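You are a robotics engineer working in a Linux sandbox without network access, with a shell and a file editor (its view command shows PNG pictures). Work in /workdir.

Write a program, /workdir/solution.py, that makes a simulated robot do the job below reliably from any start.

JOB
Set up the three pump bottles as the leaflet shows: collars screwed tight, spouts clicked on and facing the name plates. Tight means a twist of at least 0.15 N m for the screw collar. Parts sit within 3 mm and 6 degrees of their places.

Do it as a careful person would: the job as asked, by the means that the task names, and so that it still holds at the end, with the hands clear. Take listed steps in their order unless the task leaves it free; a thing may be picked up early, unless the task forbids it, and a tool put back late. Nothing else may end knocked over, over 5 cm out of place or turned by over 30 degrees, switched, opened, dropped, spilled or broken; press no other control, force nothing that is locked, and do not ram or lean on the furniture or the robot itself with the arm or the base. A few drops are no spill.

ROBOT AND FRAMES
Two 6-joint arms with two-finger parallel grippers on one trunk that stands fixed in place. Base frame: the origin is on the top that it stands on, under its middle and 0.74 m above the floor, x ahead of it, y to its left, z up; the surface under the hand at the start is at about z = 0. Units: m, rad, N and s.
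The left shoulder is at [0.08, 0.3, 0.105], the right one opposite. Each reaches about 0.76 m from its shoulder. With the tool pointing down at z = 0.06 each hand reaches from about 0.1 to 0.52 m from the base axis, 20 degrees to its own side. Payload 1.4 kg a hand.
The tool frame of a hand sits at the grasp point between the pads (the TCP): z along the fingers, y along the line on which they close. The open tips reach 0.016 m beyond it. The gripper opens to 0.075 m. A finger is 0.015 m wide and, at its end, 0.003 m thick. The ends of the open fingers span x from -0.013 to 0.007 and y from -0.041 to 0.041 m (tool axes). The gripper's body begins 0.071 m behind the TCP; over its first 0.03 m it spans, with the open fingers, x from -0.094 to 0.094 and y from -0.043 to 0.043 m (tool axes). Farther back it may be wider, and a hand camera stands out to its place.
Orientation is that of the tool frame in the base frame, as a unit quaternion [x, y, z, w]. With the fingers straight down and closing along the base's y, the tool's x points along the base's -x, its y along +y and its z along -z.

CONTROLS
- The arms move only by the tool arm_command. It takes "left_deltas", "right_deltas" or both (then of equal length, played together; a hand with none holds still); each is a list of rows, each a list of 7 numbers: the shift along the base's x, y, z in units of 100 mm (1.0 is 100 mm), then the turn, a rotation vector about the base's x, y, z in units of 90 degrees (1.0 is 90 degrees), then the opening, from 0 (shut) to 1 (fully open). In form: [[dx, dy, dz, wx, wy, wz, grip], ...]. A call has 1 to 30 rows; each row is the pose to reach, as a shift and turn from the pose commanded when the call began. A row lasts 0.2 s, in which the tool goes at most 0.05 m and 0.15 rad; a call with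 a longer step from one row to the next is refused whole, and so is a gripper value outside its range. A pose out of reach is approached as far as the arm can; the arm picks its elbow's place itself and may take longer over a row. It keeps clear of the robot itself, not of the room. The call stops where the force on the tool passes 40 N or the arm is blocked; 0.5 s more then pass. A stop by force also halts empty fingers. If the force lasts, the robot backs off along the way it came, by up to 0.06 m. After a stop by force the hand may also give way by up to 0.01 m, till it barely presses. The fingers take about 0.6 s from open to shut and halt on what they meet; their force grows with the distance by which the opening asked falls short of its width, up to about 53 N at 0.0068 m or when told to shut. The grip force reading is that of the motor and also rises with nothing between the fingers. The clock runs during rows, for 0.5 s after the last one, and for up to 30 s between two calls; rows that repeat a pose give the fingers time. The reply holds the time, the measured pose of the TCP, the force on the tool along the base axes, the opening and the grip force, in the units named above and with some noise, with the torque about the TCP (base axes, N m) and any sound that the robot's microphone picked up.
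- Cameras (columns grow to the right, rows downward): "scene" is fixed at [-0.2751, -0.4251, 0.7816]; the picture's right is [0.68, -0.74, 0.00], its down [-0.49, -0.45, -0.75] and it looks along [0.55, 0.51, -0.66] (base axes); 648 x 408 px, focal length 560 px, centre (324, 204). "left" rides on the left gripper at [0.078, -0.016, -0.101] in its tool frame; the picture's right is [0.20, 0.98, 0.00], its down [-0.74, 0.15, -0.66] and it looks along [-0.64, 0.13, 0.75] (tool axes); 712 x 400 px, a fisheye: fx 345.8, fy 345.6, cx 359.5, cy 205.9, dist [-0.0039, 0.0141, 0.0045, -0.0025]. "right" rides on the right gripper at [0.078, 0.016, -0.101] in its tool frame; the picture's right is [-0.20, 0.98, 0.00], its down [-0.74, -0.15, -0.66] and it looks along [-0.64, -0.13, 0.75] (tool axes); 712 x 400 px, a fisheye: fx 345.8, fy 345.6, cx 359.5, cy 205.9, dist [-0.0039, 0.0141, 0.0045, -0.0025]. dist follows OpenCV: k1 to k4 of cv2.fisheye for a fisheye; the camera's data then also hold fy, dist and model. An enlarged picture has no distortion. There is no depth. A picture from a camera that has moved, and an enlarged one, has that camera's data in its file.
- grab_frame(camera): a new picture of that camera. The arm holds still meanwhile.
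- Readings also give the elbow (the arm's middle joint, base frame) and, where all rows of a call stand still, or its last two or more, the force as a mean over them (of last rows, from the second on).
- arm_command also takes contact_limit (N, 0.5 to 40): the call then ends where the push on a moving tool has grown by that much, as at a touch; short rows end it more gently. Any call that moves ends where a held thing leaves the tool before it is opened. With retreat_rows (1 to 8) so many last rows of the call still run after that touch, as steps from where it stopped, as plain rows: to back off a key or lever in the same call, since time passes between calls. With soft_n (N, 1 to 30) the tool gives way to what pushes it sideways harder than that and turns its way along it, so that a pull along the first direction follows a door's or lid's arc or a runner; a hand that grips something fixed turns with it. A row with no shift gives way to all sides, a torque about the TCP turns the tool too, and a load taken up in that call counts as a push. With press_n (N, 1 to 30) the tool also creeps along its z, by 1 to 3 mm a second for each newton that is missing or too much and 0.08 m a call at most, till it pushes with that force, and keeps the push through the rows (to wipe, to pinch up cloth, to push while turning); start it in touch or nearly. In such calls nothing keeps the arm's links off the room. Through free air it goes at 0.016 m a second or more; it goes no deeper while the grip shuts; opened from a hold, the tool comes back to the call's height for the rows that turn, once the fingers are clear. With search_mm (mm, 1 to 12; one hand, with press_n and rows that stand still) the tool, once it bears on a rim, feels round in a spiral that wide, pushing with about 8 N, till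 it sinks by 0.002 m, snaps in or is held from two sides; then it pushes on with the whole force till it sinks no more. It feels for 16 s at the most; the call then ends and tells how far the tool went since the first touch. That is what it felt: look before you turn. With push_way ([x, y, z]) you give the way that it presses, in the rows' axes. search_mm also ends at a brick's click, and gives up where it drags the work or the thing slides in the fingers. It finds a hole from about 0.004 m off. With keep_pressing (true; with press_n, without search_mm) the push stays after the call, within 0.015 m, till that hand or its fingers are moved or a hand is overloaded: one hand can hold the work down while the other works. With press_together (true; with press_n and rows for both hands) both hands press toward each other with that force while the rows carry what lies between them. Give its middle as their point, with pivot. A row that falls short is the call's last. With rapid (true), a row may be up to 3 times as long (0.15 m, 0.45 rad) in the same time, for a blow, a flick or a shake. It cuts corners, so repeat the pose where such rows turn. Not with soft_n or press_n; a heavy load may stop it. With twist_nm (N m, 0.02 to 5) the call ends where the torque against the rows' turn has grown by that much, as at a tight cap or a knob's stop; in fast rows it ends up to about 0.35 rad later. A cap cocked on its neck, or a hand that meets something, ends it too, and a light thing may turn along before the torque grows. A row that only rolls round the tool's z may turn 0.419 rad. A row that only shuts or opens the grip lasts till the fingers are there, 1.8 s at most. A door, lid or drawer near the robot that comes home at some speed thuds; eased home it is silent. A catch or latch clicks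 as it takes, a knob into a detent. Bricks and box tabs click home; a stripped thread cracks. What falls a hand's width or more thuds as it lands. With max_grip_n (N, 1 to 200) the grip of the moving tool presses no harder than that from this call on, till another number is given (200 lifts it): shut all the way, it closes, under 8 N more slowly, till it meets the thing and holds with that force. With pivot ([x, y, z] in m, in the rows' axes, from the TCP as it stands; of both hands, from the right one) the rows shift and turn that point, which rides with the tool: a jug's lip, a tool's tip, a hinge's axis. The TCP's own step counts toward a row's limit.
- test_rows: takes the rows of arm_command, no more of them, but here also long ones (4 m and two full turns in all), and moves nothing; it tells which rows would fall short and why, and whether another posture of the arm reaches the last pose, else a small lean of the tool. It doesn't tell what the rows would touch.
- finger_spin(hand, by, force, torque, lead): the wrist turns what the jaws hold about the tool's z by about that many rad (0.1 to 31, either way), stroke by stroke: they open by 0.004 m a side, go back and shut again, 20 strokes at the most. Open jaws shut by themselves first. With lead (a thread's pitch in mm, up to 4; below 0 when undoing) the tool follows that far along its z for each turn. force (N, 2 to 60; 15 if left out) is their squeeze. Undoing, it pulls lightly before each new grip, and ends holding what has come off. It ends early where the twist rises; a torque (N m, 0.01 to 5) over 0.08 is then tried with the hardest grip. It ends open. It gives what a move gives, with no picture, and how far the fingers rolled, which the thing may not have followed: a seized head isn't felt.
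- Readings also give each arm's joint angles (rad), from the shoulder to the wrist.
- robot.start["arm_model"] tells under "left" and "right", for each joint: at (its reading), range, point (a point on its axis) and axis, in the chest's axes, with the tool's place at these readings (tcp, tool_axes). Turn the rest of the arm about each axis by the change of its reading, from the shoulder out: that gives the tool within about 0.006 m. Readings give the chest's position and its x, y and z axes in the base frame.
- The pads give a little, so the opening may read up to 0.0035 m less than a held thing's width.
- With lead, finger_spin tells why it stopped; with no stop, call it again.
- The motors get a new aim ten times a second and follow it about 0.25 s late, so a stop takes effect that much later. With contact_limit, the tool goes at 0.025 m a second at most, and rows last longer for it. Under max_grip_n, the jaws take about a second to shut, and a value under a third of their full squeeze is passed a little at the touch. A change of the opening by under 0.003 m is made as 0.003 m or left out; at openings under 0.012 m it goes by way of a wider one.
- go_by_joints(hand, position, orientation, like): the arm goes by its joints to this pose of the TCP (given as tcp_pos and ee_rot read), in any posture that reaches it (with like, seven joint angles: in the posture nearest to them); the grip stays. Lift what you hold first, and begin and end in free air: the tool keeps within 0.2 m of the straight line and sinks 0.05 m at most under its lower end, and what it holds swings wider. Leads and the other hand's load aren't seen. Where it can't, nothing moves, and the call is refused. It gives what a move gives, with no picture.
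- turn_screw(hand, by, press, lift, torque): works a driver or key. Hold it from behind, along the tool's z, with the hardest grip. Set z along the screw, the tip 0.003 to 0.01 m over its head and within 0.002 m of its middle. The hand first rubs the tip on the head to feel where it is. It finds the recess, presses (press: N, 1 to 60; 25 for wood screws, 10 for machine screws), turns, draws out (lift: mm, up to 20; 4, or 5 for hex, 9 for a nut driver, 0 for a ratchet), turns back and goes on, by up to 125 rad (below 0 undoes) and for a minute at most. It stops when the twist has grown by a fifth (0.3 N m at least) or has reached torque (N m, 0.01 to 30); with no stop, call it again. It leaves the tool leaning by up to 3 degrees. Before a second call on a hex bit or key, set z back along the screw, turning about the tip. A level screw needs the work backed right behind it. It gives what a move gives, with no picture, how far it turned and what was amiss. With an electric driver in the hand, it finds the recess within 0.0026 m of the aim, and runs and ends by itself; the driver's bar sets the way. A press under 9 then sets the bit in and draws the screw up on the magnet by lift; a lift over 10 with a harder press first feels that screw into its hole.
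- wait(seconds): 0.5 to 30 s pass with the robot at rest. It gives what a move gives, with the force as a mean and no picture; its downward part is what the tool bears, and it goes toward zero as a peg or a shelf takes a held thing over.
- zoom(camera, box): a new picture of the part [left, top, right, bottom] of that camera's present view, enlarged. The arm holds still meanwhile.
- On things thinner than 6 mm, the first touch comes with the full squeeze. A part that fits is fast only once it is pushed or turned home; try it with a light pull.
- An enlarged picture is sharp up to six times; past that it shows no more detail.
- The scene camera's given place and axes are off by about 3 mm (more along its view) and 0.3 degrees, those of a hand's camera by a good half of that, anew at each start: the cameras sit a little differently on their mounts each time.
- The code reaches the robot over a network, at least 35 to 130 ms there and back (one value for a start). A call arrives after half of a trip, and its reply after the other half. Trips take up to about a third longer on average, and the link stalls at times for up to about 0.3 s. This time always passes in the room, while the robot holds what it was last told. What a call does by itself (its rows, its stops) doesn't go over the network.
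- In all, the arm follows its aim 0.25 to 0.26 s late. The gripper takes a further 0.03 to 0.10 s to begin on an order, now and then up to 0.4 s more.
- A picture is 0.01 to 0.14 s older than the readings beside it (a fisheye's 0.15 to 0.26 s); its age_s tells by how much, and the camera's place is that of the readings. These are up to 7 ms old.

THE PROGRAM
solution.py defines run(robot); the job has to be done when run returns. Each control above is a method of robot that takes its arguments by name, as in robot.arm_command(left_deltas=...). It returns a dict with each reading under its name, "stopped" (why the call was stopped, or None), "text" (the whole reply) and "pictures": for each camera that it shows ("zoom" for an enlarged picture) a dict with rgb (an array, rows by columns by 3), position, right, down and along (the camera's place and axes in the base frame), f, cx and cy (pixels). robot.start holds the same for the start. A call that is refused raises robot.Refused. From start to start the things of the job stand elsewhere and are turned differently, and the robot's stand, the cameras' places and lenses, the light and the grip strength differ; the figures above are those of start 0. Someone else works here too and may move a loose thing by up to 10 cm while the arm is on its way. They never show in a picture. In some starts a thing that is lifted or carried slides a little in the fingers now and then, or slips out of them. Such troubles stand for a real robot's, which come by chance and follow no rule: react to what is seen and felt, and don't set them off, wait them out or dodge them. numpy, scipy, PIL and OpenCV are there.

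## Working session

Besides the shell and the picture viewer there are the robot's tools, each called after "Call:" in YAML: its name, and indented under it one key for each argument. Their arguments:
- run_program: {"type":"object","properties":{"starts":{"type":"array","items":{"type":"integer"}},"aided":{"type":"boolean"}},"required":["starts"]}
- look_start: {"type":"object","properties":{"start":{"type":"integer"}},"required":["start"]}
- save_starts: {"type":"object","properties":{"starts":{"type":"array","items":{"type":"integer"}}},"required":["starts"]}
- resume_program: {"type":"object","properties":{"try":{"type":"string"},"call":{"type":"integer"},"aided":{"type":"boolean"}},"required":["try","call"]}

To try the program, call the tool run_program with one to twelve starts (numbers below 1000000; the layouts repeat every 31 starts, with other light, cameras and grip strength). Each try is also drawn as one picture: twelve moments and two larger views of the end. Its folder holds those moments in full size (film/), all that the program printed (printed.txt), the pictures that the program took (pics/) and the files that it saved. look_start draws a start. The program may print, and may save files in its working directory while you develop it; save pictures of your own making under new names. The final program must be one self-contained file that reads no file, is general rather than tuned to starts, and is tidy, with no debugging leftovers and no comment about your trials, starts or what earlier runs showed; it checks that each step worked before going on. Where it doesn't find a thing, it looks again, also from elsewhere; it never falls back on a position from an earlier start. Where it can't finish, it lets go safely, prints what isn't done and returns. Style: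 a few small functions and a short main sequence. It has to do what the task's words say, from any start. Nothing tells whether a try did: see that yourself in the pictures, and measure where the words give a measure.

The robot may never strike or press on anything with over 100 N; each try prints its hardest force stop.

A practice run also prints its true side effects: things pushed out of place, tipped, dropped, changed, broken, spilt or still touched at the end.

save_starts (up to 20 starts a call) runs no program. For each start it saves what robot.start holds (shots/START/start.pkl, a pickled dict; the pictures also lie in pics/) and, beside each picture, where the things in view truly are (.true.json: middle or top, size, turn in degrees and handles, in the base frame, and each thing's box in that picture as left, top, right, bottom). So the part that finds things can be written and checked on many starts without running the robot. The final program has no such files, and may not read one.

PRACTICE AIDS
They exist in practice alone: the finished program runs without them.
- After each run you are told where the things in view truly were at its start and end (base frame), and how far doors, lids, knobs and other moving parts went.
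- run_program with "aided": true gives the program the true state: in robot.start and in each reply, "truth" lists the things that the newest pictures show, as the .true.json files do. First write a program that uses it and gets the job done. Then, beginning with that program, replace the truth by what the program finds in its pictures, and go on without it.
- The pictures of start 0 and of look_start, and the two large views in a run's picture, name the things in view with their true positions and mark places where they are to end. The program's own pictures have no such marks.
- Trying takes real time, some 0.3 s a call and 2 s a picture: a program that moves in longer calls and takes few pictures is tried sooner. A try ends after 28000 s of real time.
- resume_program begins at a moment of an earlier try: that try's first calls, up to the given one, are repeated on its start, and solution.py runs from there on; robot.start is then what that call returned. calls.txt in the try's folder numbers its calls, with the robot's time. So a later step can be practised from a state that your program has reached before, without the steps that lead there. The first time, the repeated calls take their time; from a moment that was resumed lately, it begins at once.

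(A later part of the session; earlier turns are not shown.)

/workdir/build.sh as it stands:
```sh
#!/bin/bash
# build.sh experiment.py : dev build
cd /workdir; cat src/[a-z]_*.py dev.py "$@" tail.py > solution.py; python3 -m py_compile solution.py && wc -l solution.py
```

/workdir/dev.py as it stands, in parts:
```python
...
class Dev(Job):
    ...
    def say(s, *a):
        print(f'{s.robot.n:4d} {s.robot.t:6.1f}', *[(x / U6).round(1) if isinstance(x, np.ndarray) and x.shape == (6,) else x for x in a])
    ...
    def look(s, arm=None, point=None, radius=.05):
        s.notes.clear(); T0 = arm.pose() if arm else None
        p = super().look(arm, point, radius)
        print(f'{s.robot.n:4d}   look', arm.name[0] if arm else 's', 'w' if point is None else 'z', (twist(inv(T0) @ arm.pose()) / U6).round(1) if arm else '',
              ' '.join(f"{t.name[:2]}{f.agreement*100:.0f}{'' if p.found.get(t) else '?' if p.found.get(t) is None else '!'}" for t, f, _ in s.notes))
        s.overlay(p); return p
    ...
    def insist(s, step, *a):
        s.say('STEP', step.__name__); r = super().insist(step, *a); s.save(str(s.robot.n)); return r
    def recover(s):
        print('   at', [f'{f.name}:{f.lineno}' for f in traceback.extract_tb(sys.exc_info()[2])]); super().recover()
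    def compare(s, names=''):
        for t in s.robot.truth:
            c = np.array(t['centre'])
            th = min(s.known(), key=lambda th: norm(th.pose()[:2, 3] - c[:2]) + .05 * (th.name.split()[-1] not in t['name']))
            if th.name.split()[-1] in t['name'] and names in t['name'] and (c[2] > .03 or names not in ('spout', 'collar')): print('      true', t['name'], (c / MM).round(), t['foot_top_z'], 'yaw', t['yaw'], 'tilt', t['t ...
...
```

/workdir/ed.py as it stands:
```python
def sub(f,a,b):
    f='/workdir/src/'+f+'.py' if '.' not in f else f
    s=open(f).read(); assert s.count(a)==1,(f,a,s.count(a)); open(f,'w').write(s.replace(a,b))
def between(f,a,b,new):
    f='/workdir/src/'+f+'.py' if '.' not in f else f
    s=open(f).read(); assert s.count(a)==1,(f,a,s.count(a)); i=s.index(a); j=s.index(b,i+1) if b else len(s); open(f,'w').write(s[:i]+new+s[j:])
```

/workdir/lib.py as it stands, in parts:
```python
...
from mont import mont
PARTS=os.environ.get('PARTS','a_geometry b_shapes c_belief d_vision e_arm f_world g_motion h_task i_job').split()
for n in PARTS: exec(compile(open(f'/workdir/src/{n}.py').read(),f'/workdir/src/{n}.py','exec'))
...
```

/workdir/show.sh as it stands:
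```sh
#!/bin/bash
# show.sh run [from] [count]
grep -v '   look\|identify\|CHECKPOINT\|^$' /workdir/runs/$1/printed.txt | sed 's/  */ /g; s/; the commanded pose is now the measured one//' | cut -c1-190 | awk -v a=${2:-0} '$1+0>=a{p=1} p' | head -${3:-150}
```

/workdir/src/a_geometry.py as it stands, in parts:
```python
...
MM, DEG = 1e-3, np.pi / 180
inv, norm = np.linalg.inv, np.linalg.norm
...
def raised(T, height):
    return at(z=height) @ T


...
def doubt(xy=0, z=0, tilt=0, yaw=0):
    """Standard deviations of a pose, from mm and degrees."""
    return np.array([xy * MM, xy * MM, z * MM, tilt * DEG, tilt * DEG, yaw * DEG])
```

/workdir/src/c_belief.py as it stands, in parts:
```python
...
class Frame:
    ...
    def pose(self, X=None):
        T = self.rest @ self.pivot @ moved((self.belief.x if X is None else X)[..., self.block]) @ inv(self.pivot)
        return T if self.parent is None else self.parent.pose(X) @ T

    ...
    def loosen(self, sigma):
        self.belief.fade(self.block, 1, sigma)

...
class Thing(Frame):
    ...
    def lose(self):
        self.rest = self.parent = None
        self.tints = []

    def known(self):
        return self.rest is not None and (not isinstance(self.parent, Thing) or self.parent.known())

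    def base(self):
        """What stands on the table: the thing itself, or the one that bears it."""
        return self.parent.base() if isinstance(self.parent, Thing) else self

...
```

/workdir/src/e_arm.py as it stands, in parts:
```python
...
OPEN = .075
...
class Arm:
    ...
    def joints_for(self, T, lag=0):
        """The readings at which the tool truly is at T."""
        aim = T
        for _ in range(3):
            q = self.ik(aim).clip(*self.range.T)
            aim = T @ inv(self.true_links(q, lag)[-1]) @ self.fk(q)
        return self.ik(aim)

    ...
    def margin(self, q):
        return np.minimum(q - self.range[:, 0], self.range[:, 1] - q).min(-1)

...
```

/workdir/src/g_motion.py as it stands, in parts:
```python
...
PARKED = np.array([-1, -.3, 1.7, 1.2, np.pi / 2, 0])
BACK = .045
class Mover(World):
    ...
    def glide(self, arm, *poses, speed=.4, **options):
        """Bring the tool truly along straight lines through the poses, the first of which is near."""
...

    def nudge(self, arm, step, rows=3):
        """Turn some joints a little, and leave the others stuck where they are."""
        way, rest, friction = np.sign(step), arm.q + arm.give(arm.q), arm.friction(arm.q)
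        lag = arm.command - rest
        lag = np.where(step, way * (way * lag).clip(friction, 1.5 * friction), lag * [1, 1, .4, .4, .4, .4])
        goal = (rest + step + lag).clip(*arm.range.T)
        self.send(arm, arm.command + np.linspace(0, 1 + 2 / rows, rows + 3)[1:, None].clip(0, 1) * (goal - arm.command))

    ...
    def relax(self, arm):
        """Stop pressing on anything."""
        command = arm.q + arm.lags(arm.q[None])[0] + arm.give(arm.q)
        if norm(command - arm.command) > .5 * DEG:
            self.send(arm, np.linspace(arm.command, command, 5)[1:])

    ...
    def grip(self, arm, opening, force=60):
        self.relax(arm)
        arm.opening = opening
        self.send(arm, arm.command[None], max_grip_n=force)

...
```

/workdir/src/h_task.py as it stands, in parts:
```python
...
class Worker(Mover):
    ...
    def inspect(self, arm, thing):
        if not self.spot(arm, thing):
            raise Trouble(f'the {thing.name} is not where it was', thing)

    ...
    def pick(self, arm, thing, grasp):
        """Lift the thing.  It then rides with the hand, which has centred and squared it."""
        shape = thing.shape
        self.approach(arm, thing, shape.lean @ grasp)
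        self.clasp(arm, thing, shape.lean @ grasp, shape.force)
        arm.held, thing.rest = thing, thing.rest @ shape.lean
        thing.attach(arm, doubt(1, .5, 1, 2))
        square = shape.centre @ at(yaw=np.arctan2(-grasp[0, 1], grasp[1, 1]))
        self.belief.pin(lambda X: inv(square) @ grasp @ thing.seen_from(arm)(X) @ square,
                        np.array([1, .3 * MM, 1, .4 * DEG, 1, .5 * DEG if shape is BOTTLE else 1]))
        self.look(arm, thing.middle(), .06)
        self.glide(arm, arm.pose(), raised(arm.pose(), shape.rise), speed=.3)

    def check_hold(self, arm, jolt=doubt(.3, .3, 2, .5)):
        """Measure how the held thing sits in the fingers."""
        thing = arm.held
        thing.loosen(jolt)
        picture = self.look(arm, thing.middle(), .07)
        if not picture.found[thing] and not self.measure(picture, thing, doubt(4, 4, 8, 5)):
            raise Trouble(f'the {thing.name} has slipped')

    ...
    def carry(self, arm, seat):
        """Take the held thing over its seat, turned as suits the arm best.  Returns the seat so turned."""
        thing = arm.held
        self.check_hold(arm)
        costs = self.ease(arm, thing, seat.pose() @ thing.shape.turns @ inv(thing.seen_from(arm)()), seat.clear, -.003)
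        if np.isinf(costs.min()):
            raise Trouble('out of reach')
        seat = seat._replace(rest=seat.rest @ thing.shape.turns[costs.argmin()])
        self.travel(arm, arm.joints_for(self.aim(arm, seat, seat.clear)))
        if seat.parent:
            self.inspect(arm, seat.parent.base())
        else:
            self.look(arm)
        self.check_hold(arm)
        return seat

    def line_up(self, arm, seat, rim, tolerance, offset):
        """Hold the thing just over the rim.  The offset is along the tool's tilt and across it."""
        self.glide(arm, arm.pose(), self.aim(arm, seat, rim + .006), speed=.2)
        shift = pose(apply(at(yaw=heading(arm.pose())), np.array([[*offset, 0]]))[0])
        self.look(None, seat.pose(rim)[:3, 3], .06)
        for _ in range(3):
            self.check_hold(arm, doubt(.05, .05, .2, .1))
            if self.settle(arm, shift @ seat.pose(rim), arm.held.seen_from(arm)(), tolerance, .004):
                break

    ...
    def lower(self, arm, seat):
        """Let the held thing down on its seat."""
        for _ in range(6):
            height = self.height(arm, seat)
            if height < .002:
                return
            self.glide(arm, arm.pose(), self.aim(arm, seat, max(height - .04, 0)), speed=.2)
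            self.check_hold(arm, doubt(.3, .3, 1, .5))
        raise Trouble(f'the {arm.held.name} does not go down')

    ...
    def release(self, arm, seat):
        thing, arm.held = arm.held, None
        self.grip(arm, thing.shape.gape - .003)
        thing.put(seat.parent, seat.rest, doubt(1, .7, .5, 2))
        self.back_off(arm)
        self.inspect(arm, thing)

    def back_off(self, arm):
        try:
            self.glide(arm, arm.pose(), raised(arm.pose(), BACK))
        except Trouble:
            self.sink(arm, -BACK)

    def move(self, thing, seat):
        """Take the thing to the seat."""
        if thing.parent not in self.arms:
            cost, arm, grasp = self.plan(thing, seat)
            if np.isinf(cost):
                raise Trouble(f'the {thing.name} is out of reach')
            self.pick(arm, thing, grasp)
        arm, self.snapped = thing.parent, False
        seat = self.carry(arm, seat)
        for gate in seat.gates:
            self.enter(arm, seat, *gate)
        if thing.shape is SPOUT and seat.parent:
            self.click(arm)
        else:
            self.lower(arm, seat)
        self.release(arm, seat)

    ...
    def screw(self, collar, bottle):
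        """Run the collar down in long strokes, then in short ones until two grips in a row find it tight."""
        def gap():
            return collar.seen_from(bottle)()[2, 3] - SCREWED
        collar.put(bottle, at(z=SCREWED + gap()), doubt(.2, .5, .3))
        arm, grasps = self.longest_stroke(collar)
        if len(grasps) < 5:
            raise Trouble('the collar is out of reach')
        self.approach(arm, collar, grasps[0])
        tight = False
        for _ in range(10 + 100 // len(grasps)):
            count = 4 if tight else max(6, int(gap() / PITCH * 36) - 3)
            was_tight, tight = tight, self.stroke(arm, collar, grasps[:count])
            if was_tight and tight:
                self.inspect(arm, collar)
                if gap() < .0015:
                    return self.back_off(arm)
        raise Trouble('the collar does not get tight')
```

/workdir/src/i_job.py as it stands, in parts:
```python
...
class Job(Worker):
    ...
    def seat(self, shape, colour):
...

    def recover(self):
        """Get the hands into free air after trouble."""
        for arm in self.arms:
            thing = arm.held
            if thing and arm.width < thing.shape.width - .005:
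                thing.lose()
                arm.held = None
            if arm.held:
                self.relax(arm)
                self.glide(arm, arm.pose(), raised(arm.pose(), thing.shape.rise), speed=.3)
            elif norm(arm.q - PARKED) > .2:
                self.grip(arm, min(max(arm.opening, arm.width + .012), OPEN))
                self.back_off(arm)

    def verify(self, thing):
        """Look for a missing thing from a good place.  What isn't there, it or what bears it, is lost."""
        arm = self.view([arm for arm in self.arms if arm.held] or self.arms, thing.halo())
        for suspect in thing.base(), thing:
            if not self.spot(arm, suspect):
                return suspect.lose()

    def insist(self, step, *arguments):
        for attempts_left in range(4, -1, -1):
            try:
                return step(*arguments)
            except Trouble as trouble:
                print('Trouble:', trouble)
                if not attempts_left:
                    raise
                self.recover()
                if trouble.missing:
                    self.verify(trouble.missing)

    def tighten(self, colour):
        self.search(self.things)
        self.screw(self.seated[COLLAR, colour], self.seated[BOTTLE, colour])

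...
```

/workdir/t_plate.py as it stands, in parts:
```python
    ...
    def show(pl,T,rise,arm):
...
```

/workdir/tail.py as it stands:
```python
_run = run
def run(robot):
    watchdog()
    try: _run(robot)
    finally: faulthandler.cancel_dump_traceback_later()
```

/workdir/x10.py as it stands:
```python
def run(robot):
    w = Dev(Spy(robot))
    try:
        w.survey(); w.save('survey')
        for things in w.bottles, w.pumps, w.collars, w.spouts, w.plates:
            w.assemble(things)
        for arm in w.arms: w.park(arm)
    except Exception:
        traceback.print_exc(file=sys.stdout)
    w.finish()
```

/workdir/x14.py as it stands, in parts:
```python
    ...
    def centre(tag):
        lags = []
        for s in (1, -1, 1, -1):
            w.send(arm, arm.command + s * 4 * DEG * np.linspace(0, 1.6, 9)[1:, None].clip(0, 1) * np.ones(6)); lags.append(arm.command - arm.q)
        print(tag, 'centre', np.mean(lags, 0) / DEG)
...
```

View /tmp/m.jpg

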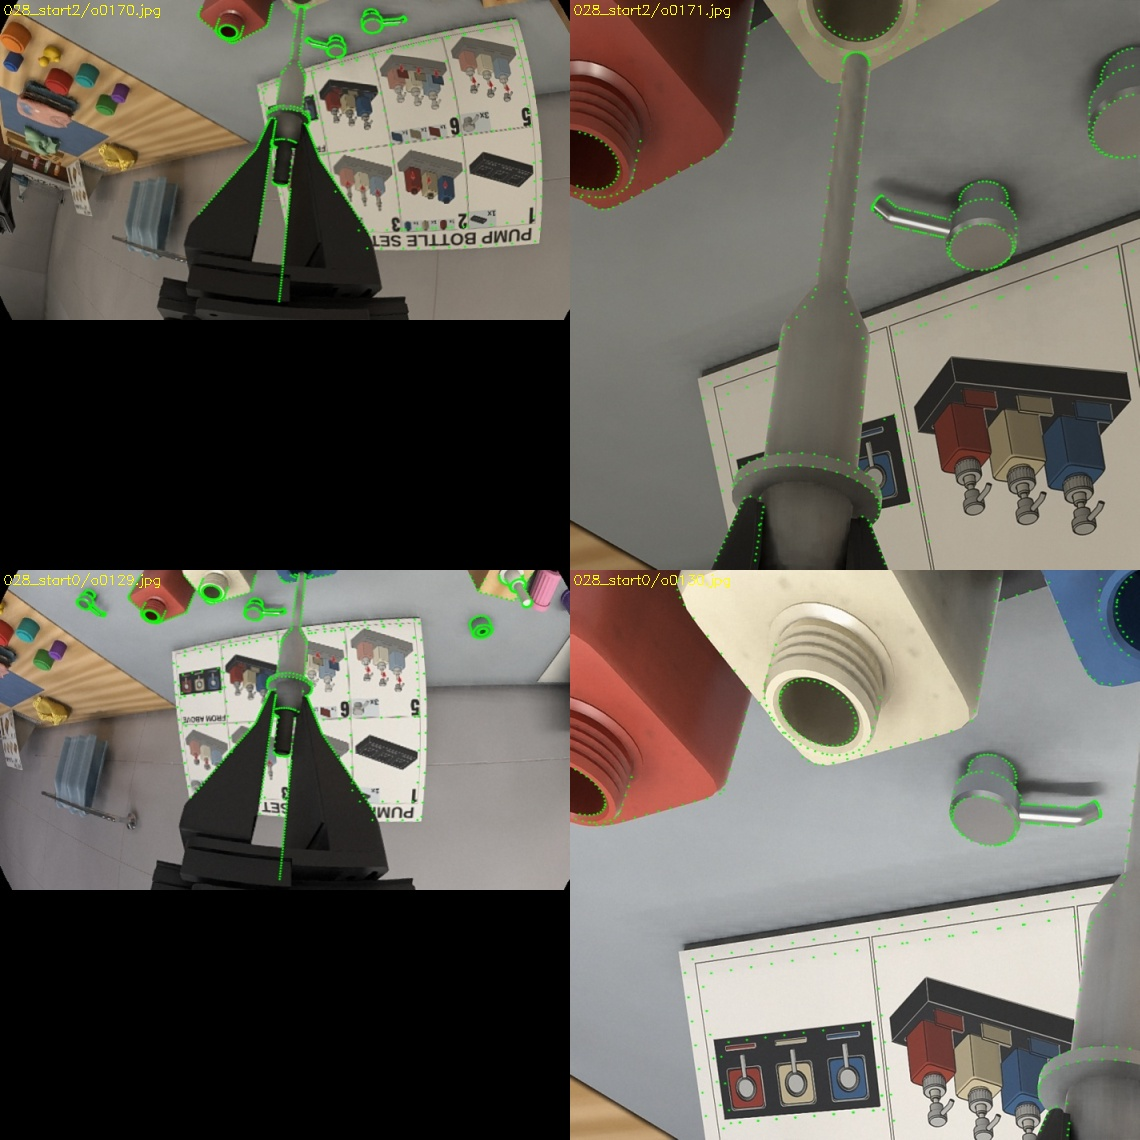

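```bash
cd /workdir && python3 - <<'E'
from ed import *
sub('h_task','''        if seat.parent:
            self.inspect(arm, seat.parent.base())
        else:
            self.look(arm)
''','''        found = self.look(arm).found
        if seat.parent and not any(found[other] for other in found if other.base() is seat.parent.base()):
            self.inspect(arm, seat.parent.base())
''')
between('h_task','    def back_off(self, arm):','    def move(','')
sub('h_task','''        self.back_off(arm)
        self.inspect(arm, thing)''','''        self.lift(arm)
        self.inspect(arm, thing)''')
sub('h_task','return self.back_off(arm)','return self.lift(arm)')
sub('h_task','self.glide(arm, arm.pose(), raised(arm.pose(), shape.rise), speed=.3)','self.lift(arm, shape.rise)')
sub('g_motion','''    def nudge(self''','''    def lift(self, arm, height=BACK):
        """Raise the tool straight up, by that much or as far as the arm can."""
        tools = raised(arm.pose(), np.linspace(0, height, 21))
        reachable = np.cumprod(arm.margin(arm.joints_for(tools)) > .5 * DEG).sum()
        if reachable > 1:
            self.glide(arm, tools[0], tools[reachable - 1], speed=.3)

    def nudge(self''')
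sub('h_task','''    def check_hold(self, arm, jolt=doubt(.3, .3, 2, .5)):
        """Measure how the held thing sits in the fingers."""
        thing = arm.held
        thing.loosen(jolt)
''','''    def check_hold(self, arm, jolt=1):
        """Measure how the held thing sits in the fingers, where its foot may have shifted by some mm."""
        thing = arm.held
        thing.loosen(jolt * doubt(.3, .3, min(2, .06 / thing.shape.centre[2, 3]), .5))
''')
sub('h_task','self.check_hold(arm, doubt(.05, .05, .2, .1))','self.check_hold(arm, .15)')
sub('h_task','self.check_hold(arm, doubt(.3, .3, 1, .5))','self.check_hold(arm)')
between('i_job','    def recover(self):','    def verify(','''    def recover(self, trouble):
        """Get the hands into free air, and find out about what went missing."""
        for arm in self.arms:
            thing = arm.held
            if thing and arm.width < thing.shape.width - .005:
                thing.lose()
                arm.held = None
            if arm.held:
                self.relax(arm)
                self.lift(arm, thing.shape.rise)
            elif norm(arm.q - PARKED) > .2:
                self.grip(arm, min(max(arm.opening, arm.width + .012), OPEN))
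                self.lift(arm)
        if trouble.missing and trouble.missing.known():
            self.verify(trouble.missing)

''')
between('i_job','    def insist(self, step','    def tighten(','''    def insist(self, step, *arguments):
        last = None
        for _ in range(6):
            try:
                if last:
                    self.recover(last)
                return step(*arguments)
            except Trouble as trouble:
                print('Trouble:', trouble)
                last = trouble
        raise last

''')
between('dev.py','    def recover(s):','    def compare(','''    def recover(s, trouble):
        s.say('  RECOVER', [f'{f.name}:{f.lineno}' for f in traceback.extract_tb(trouble.__traceback__)][1:]); super().recover(trouble)
''')
E
./build.sh x10.py; grep -n back_off src/*
cat > brief.sh <<'E'
#!/bin/bash
./show.sh $1 ${2:-0} 900 | grep -v 'clasp\|STEP\|lowered\|press\|stopped in\|FINAL\|heard: snap' | sed 's/ est \[.*//; s/ cpu [0-9]*$//; s/\. / /g; s/\.\]/]/g; s/^ *\([0-9]*\) [0-9.]* /\1 /; s/TRUE //; s/\[ /[/g' | cut -c1-150
E
chmod +x brief.sh
```

```text
1521 solution.py
```

Call:
run_program:
  starts: [2,0]
  aided: true

```text
start 2: the program ran to its end; ended at 426 s after 243 calls; force stops 0; side effects: pump core is still touched; picture: runs/029_start2/film.png
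truly, at the start (base frame, m): blue square bottle middle [0.101, -0.109, 0.052], turned -127.0 degrees; white pump middle [0.468, 0.215, 0.072], turned 91.0 degrees; blue name plate middle [0.407, 0.142, 0.024], turned -89.0 degrees; cream square bottle middle [0.457, -0.285, 0.052], turned -145.0 degrees; white pump middle [0.406, 0.214, 0.072], turned 91.0 degrees; cream name plate middle [0.345, 0.141, 0.024], turned -89.0 degrees; red square bottle middle [0.326, -0.197, 0.052], turned -2.0 degrees; white pump middle [0.344, 0.213, 0.072], turned 91.0 degrees; red name plate middle [0.469, 0.143, 0.024], turned -89.0 degrees; screw collar middle [0.171, -0.062, 0.008], turned 71.0 degrees; pump spout middle [0.185, 0.169, 0.011], turned 122.0 degrees; screw collar middle [0.465, 0.062, 0.008], turned 137.0 degrees; pump spout middle [0.486, -0.014, 0.011], turned 165.0 degrees; screw collar middle [0.269, 0.132, 0.008], turned 31.0 degrees; pump spout middle [0.496, -0.101, 0.011], turned -46.0 degrees; medium hair roller middle [0.363, 0.311, 0.031], turned 90.0 degrees
truly, at the end (base frame, m): blue square bottle middle [0.353, 0.034, 0.06], turned -89.0 degrees; white pump middle [0.35, -0.118, 0.189], turned 14.0 degrees; cream square bottle middle [0.353, -0.04, 0.06], turned -90.0 degrees; white pump middle [0.353, -0.041, 0.086], turned 30.0 degrees; red square bottle middle [0.353, -0.116, 0.06], turned 0.0 degrees; red name plate middle [0.47, 0.142, 0.024], turned -89.0 degrees; screw collar middle [0.171, -0.062, 0.008], turned 71.0 degrees; pump spout middle [0.185, 0.169, 0.011], turned 122.0 degrees; pump spout middle [0.486, -0.014, 0.011], turned 165.0 degrees; screw collar middle [0.269, 0.132, 0.008], turned 31.0 degrees; pump spout middle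 [0.496, -0.101, 0.011], turned -46.0 degrees; orange bath cup middle [0.125, -0.525, 0.017], turned 90.0 degrees; toy duck middle [0.21, -0.52, 0.021], turned -60.0 degrees; bottle caddy middle [0.34, -0.04, 0.017], turned -90.0 degrees; red bath cup middle [0.25, -0.62, 0.017], turned 90.0 degrees; teal bath cup middle [0.3, -0.525, 0.017], turned 90.0 degrees
79 fi85 fi95 tr98 ra96 bo100 bo75 bo69 pu69 pu49? pu89 co61 co80 co100 sp53 na85 na83 na92
 237   look l w [ 0.1  0.   0.   0.  -0.  -0. ] tr79 fi85 fi97 tr98 ra94 bo100 bo71 bo69 pu65 pu49? pu88 co70 co77 co100 sp53 na87 na87 na91
 238   look l z [-0.1 -0.1  0.   0.   0.1 -0. ] fi87 fi98 tr99 ra78 bo100 bo79 bo69 pu52 pu63 pu90 co90 co90 co97 sp68 na92 na96 na94
 240   look l w [ 0.2 -0.3  0.1  0.1 -0.1 -0. ] tr96? fi84 fi97 pu87
 241   look l w [-0.1  0.1  0.5  0.  -0.   0. ] tr93? fi84 fi97 pu86
 242   look l z [ 0. -0. -0. -0.  0.  0.] fi100 pu87
Trouble: the tray is not where it was
Traceback (most recent call last):
  File "solution.py", line 1512, in run
    w.assemble(things)
    ~~~~~~~~~~^^^^^^^^
  File "solution.py", line 1395, in assemble
    colour = self.insist(self.install, things)
  File "solution.py", line 1475, in insist
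    s.say('STEP', step.__name__); r = super().insist(step, *a); s.save(str(s.robot.n)); return r
                                      ~~~~~~~~~~~~~~^^^^^^^^^^
  File "solution.py", line 1387, in insist
    raise last
  File "solution.py", line 1383, in insist
    return step(*arguments)
  File "solution.py", line 1350, in install
    self.move(thing, self.seat(shape, colour))
    ~~~~~~~~~^^^^^^^^^^^^^^^^^^^^^^^^^^^^^^^^^
  File "solution.py", line 1259, in move
    seat = self.carry(arm, seat)
  File "solution.py", line 1200, in carry
    self.inspect(arm, seat.parent.base())
    ~~~~~~~~~~~~^^^^^^^^^^^^^^^^^^^^^^^^^
  File "solution.py", line 1140, in inspect
    raise Trouble(f'the {thing.name} is not where it was', thing)
<run_path>.Trouble: the tray is not where it was
FINAL blue square bottle [353.  34.  60.] foot 8 yaw -89 tilt 0
FINAL white pump [ 350. -118.  189.] foot 126 yaw 14 tilt 3
FINAL blue name plate [408. 142.  24.] foot 8 yaw -89 tilt 0
FINAL cream square bottle [353. -40.  60.] foot 8 yaw -90 tilt 0
FINAL white pump [353. -41.  86.] foot 24 yaw 30 tilt 0
FINAL red square bottle [ 353. -116.   60.] foot 8 yaw 0 tilt 0
FINAL white pump [354.  35.  86.] foot 24 yaw 136 tilt 0
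FINAL red name plate [470. 142.  24.] foot 8 yaw -89 tilt 0
FINAL screw collar [171. -62.   8.] foot 0 yaw 71 tilt 0
FINAL pump spout [185. 169.  11.] foot 0 yaw 122 tilt 0
FINAL screw collar [465.  62.   8.] foot 0 yaw 137 tilt 0
FINAL pump spout [486. -14.  11.] foot 0 yaw 165 tilt 0
FINAL screw collar [269. 132.   8.] foot 0 yaw 31 tilt 0
FINAL pump spout [ 496. -101.   11.] foot 0 yaw -46 tilt 0
 243  424.2 END cpu 133 real 493

start 0: the program ran to its end; ended at 175 s after 92 calls; force stops 0; side effects: pump bottle is still touched; picture: runs/029_start0/film.png
truly, at the start (base frame, m): blue square bottle middle [0.226, 0.111, 0.052], turned 122.0 degrees; white pump middle [0.383, 0.303, 0.072], turned 75.0 degrees; blue name plate middle [0.305, 0.249, 0.024], turned -105.0 degrees; cream square bottle middle [0.247, -0.179, 0.052], turned -118.0 degrees; white pump middle [0.323, 0.319, 0.072], turned 75.0 degrees; cream name plate middle [0.245, 0.265, 0.024], turned -105.0 degrees; red square bottle middle [0.455, -0.064, 0.052], turned -16.0 degrees; white pump middle [0.263, 0.335, 0.072], turned 76.0 degrees; red name plate middle [0.365, 0.234, 0.024], turned -105.0 degrees; screw collar middle [0.171, 0.042, 0.008], turned 179.0 degrees; pump spout middle [0.474, 0.039, 0.011], turned 159.0 degrees; screw collar middle [0.557, 0.34, 0.008], turned -139.0 degrees; pump spout middle [0.22, -0.024, 0.011], turned 119.0 degrees; pump spout middle [0.349, -0.209, 0.011], turned 90.0 degrees; drying rack middle [0.312, 0.278, 0.049], turned 75.0 degrees; medium hair roller middle [0.363, 0.411, 0.031], turned 90.0 degrees
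truly, at the end (base frame, m): blue square bottle middle [0.353, 0.136, 0.06], turned 90.0 degrees; white pump middle [0.383, 0.303, 0.072], turned 75.0 degrees; blue name plate middle [0.305, 0.249, 0.024], turned -105.0 degrees; cream square bottle middle [0.351, 0.053, 0.117], turned -89.0 degrees; white pump middle [0.323, 0.319, 0.072], turned 75.0 degrees; cream name plate middle [0.245, 0.265, 0.024], turned -105.0 degrees; red square bottle middle [0.455, -0.064, 0.052], turned -16.0 degrees; white pump middle [0.263, 0.335, 0.072], turned 76.0 degrees; red name plate middle [0.365, 0.234, 0.024], turned -105.0 degrees; screw collar middle [0.171, 0.042, 0.008], turned 179.0 degrees; pump spout middle [0.474, 0.039, 0.011], turned 159.0 degrees; screw collar middle [0.557, 0.34, 0.008], turned -139.0 degrees; pump spout middle [0.22, -0.024, 0.011], turned 119.0 degrees; screw collar middle [0.054, 0.17, 0.008], turned -4.0 degrees; pump spout middle [0.349, -0.209, 0.011], turned 90.0 degrees; bottle caddy middle [0.34, 0.06, 0.017], turned -90.0 degrees
1192', 'check_hold:1180']
  89   look r z [-0.6  0.6 -0.2 -0.1 -0.1  0. ] fi98 fi84 tr97 bo47! bo77 bo95
Trouble: the bottle has slipped
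  89  171.7   RECOVER ['install:1350', 'move:1259', 'carry:1192', 'check_hold:1180']
  90   look r z [ 0.2 -0.   0.   0.  -0.  -0. ] fi98 fi83 tr79 bo46! bo52 bo89
Trouble: the bottle has slipped
  90  171.7   RECOVER ['install:1350', 'move:1259', 'carry:1192', 'check_hold:1180']
  91   look r z [ 0.1  0.  -0.  -0.  -0.  -0. ] fi98 fi84 tr82 bo47! bo50! bo89
Trouble: the bottle has slipped
Traceback (most recent call last):
  File "solution.py", line 1512, in run
    w.assemble(things)
    ~~~~~~~~~~^^^^^^^^
  File "solution.py", line 1395, in assemble
    colour = self.insist(self.install, things)
  File "solution.py", line 1475, in insist
    s.say('STEP', step.__name__); r = super().insist(step, *a); s.save(str(s.robot.n)); return r
                                      ~~~~~~~~~~~~~~^^^^^^^^^^
  File "solution.py", line 1387, in insist
    raise last
  File "solution.py", line 1383, in insist
    return step(*arguments)
  File "solution.py", line 1350, in install
    self.move(thing, self.seat(shape, colour))
    ~~~~~~~~~^^^^^^^^^^^^^^^^^^^^^^^^^^^^^^^^^
  File "solution.py", line 1259, in move
    seat = self.carry(arm, seat)
  File "solution.py", line 1192, in carry
    self.check_hold(arm)
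    ~~~~~~~~~~~~~~~^^^^^
  File "solution.py", line 1180, in check_hold
    raise Trouble(f'the {thing.name} has slipped')
<run_path>.Trouble: the bottle has slipped
FINAL blue square bottle [353. 136.  60.] foot 8 yaw 90 tilt 0
FINAL white pump [383. 303.  72.] foot 10 yaw 75 tilt 0
FINAL blue name plate [305. 249.  24.] foot 8 yaw -105 tilt 0
FINAL cream square bottle [351.  53. 117.] foot 65 yaw -89 tilt 2
FINAL white pump [323. 319.  72.] foot 10 yaw 75 tilt 0
FINAL cream name plate [245. 265.  24.] foot 8 yaw -105 tilt 0
FINAL red square bottle [455. -64.  52.] foot 0 yaw -16 tilt 0
FINAL white pump [263. 335.  72.] foot 10 yaw 76 tilt 0
FINAL red name plate [365. 234.  24.] foot 8 yaw -105 tilt 0
FINAL screw collar [171.  42.   8.] foot 0 yaw 179 tilt 0
FINAL pump spout [474.  39.  11.] foot 0 yaw 159 tilt 0
FINAL screw collar [557. 340.   8.] foot 0 yaw -139 tilt 0
FINAL pump spout [220. -24.  11.] foot 0 yaw 119 tilt 0
FINAL screw collar [ 54. 170.   8.] foot 0 yaw -4 tilt 0
FINAL pump spout [ 349. -209.   11.] foot 0 yaw 90 tilt 0
FINAL bottle caddy [340.  60.  17.] foot 0 yaw -90 tilt 0
  92  171.7 END cpu 56 real 198
```

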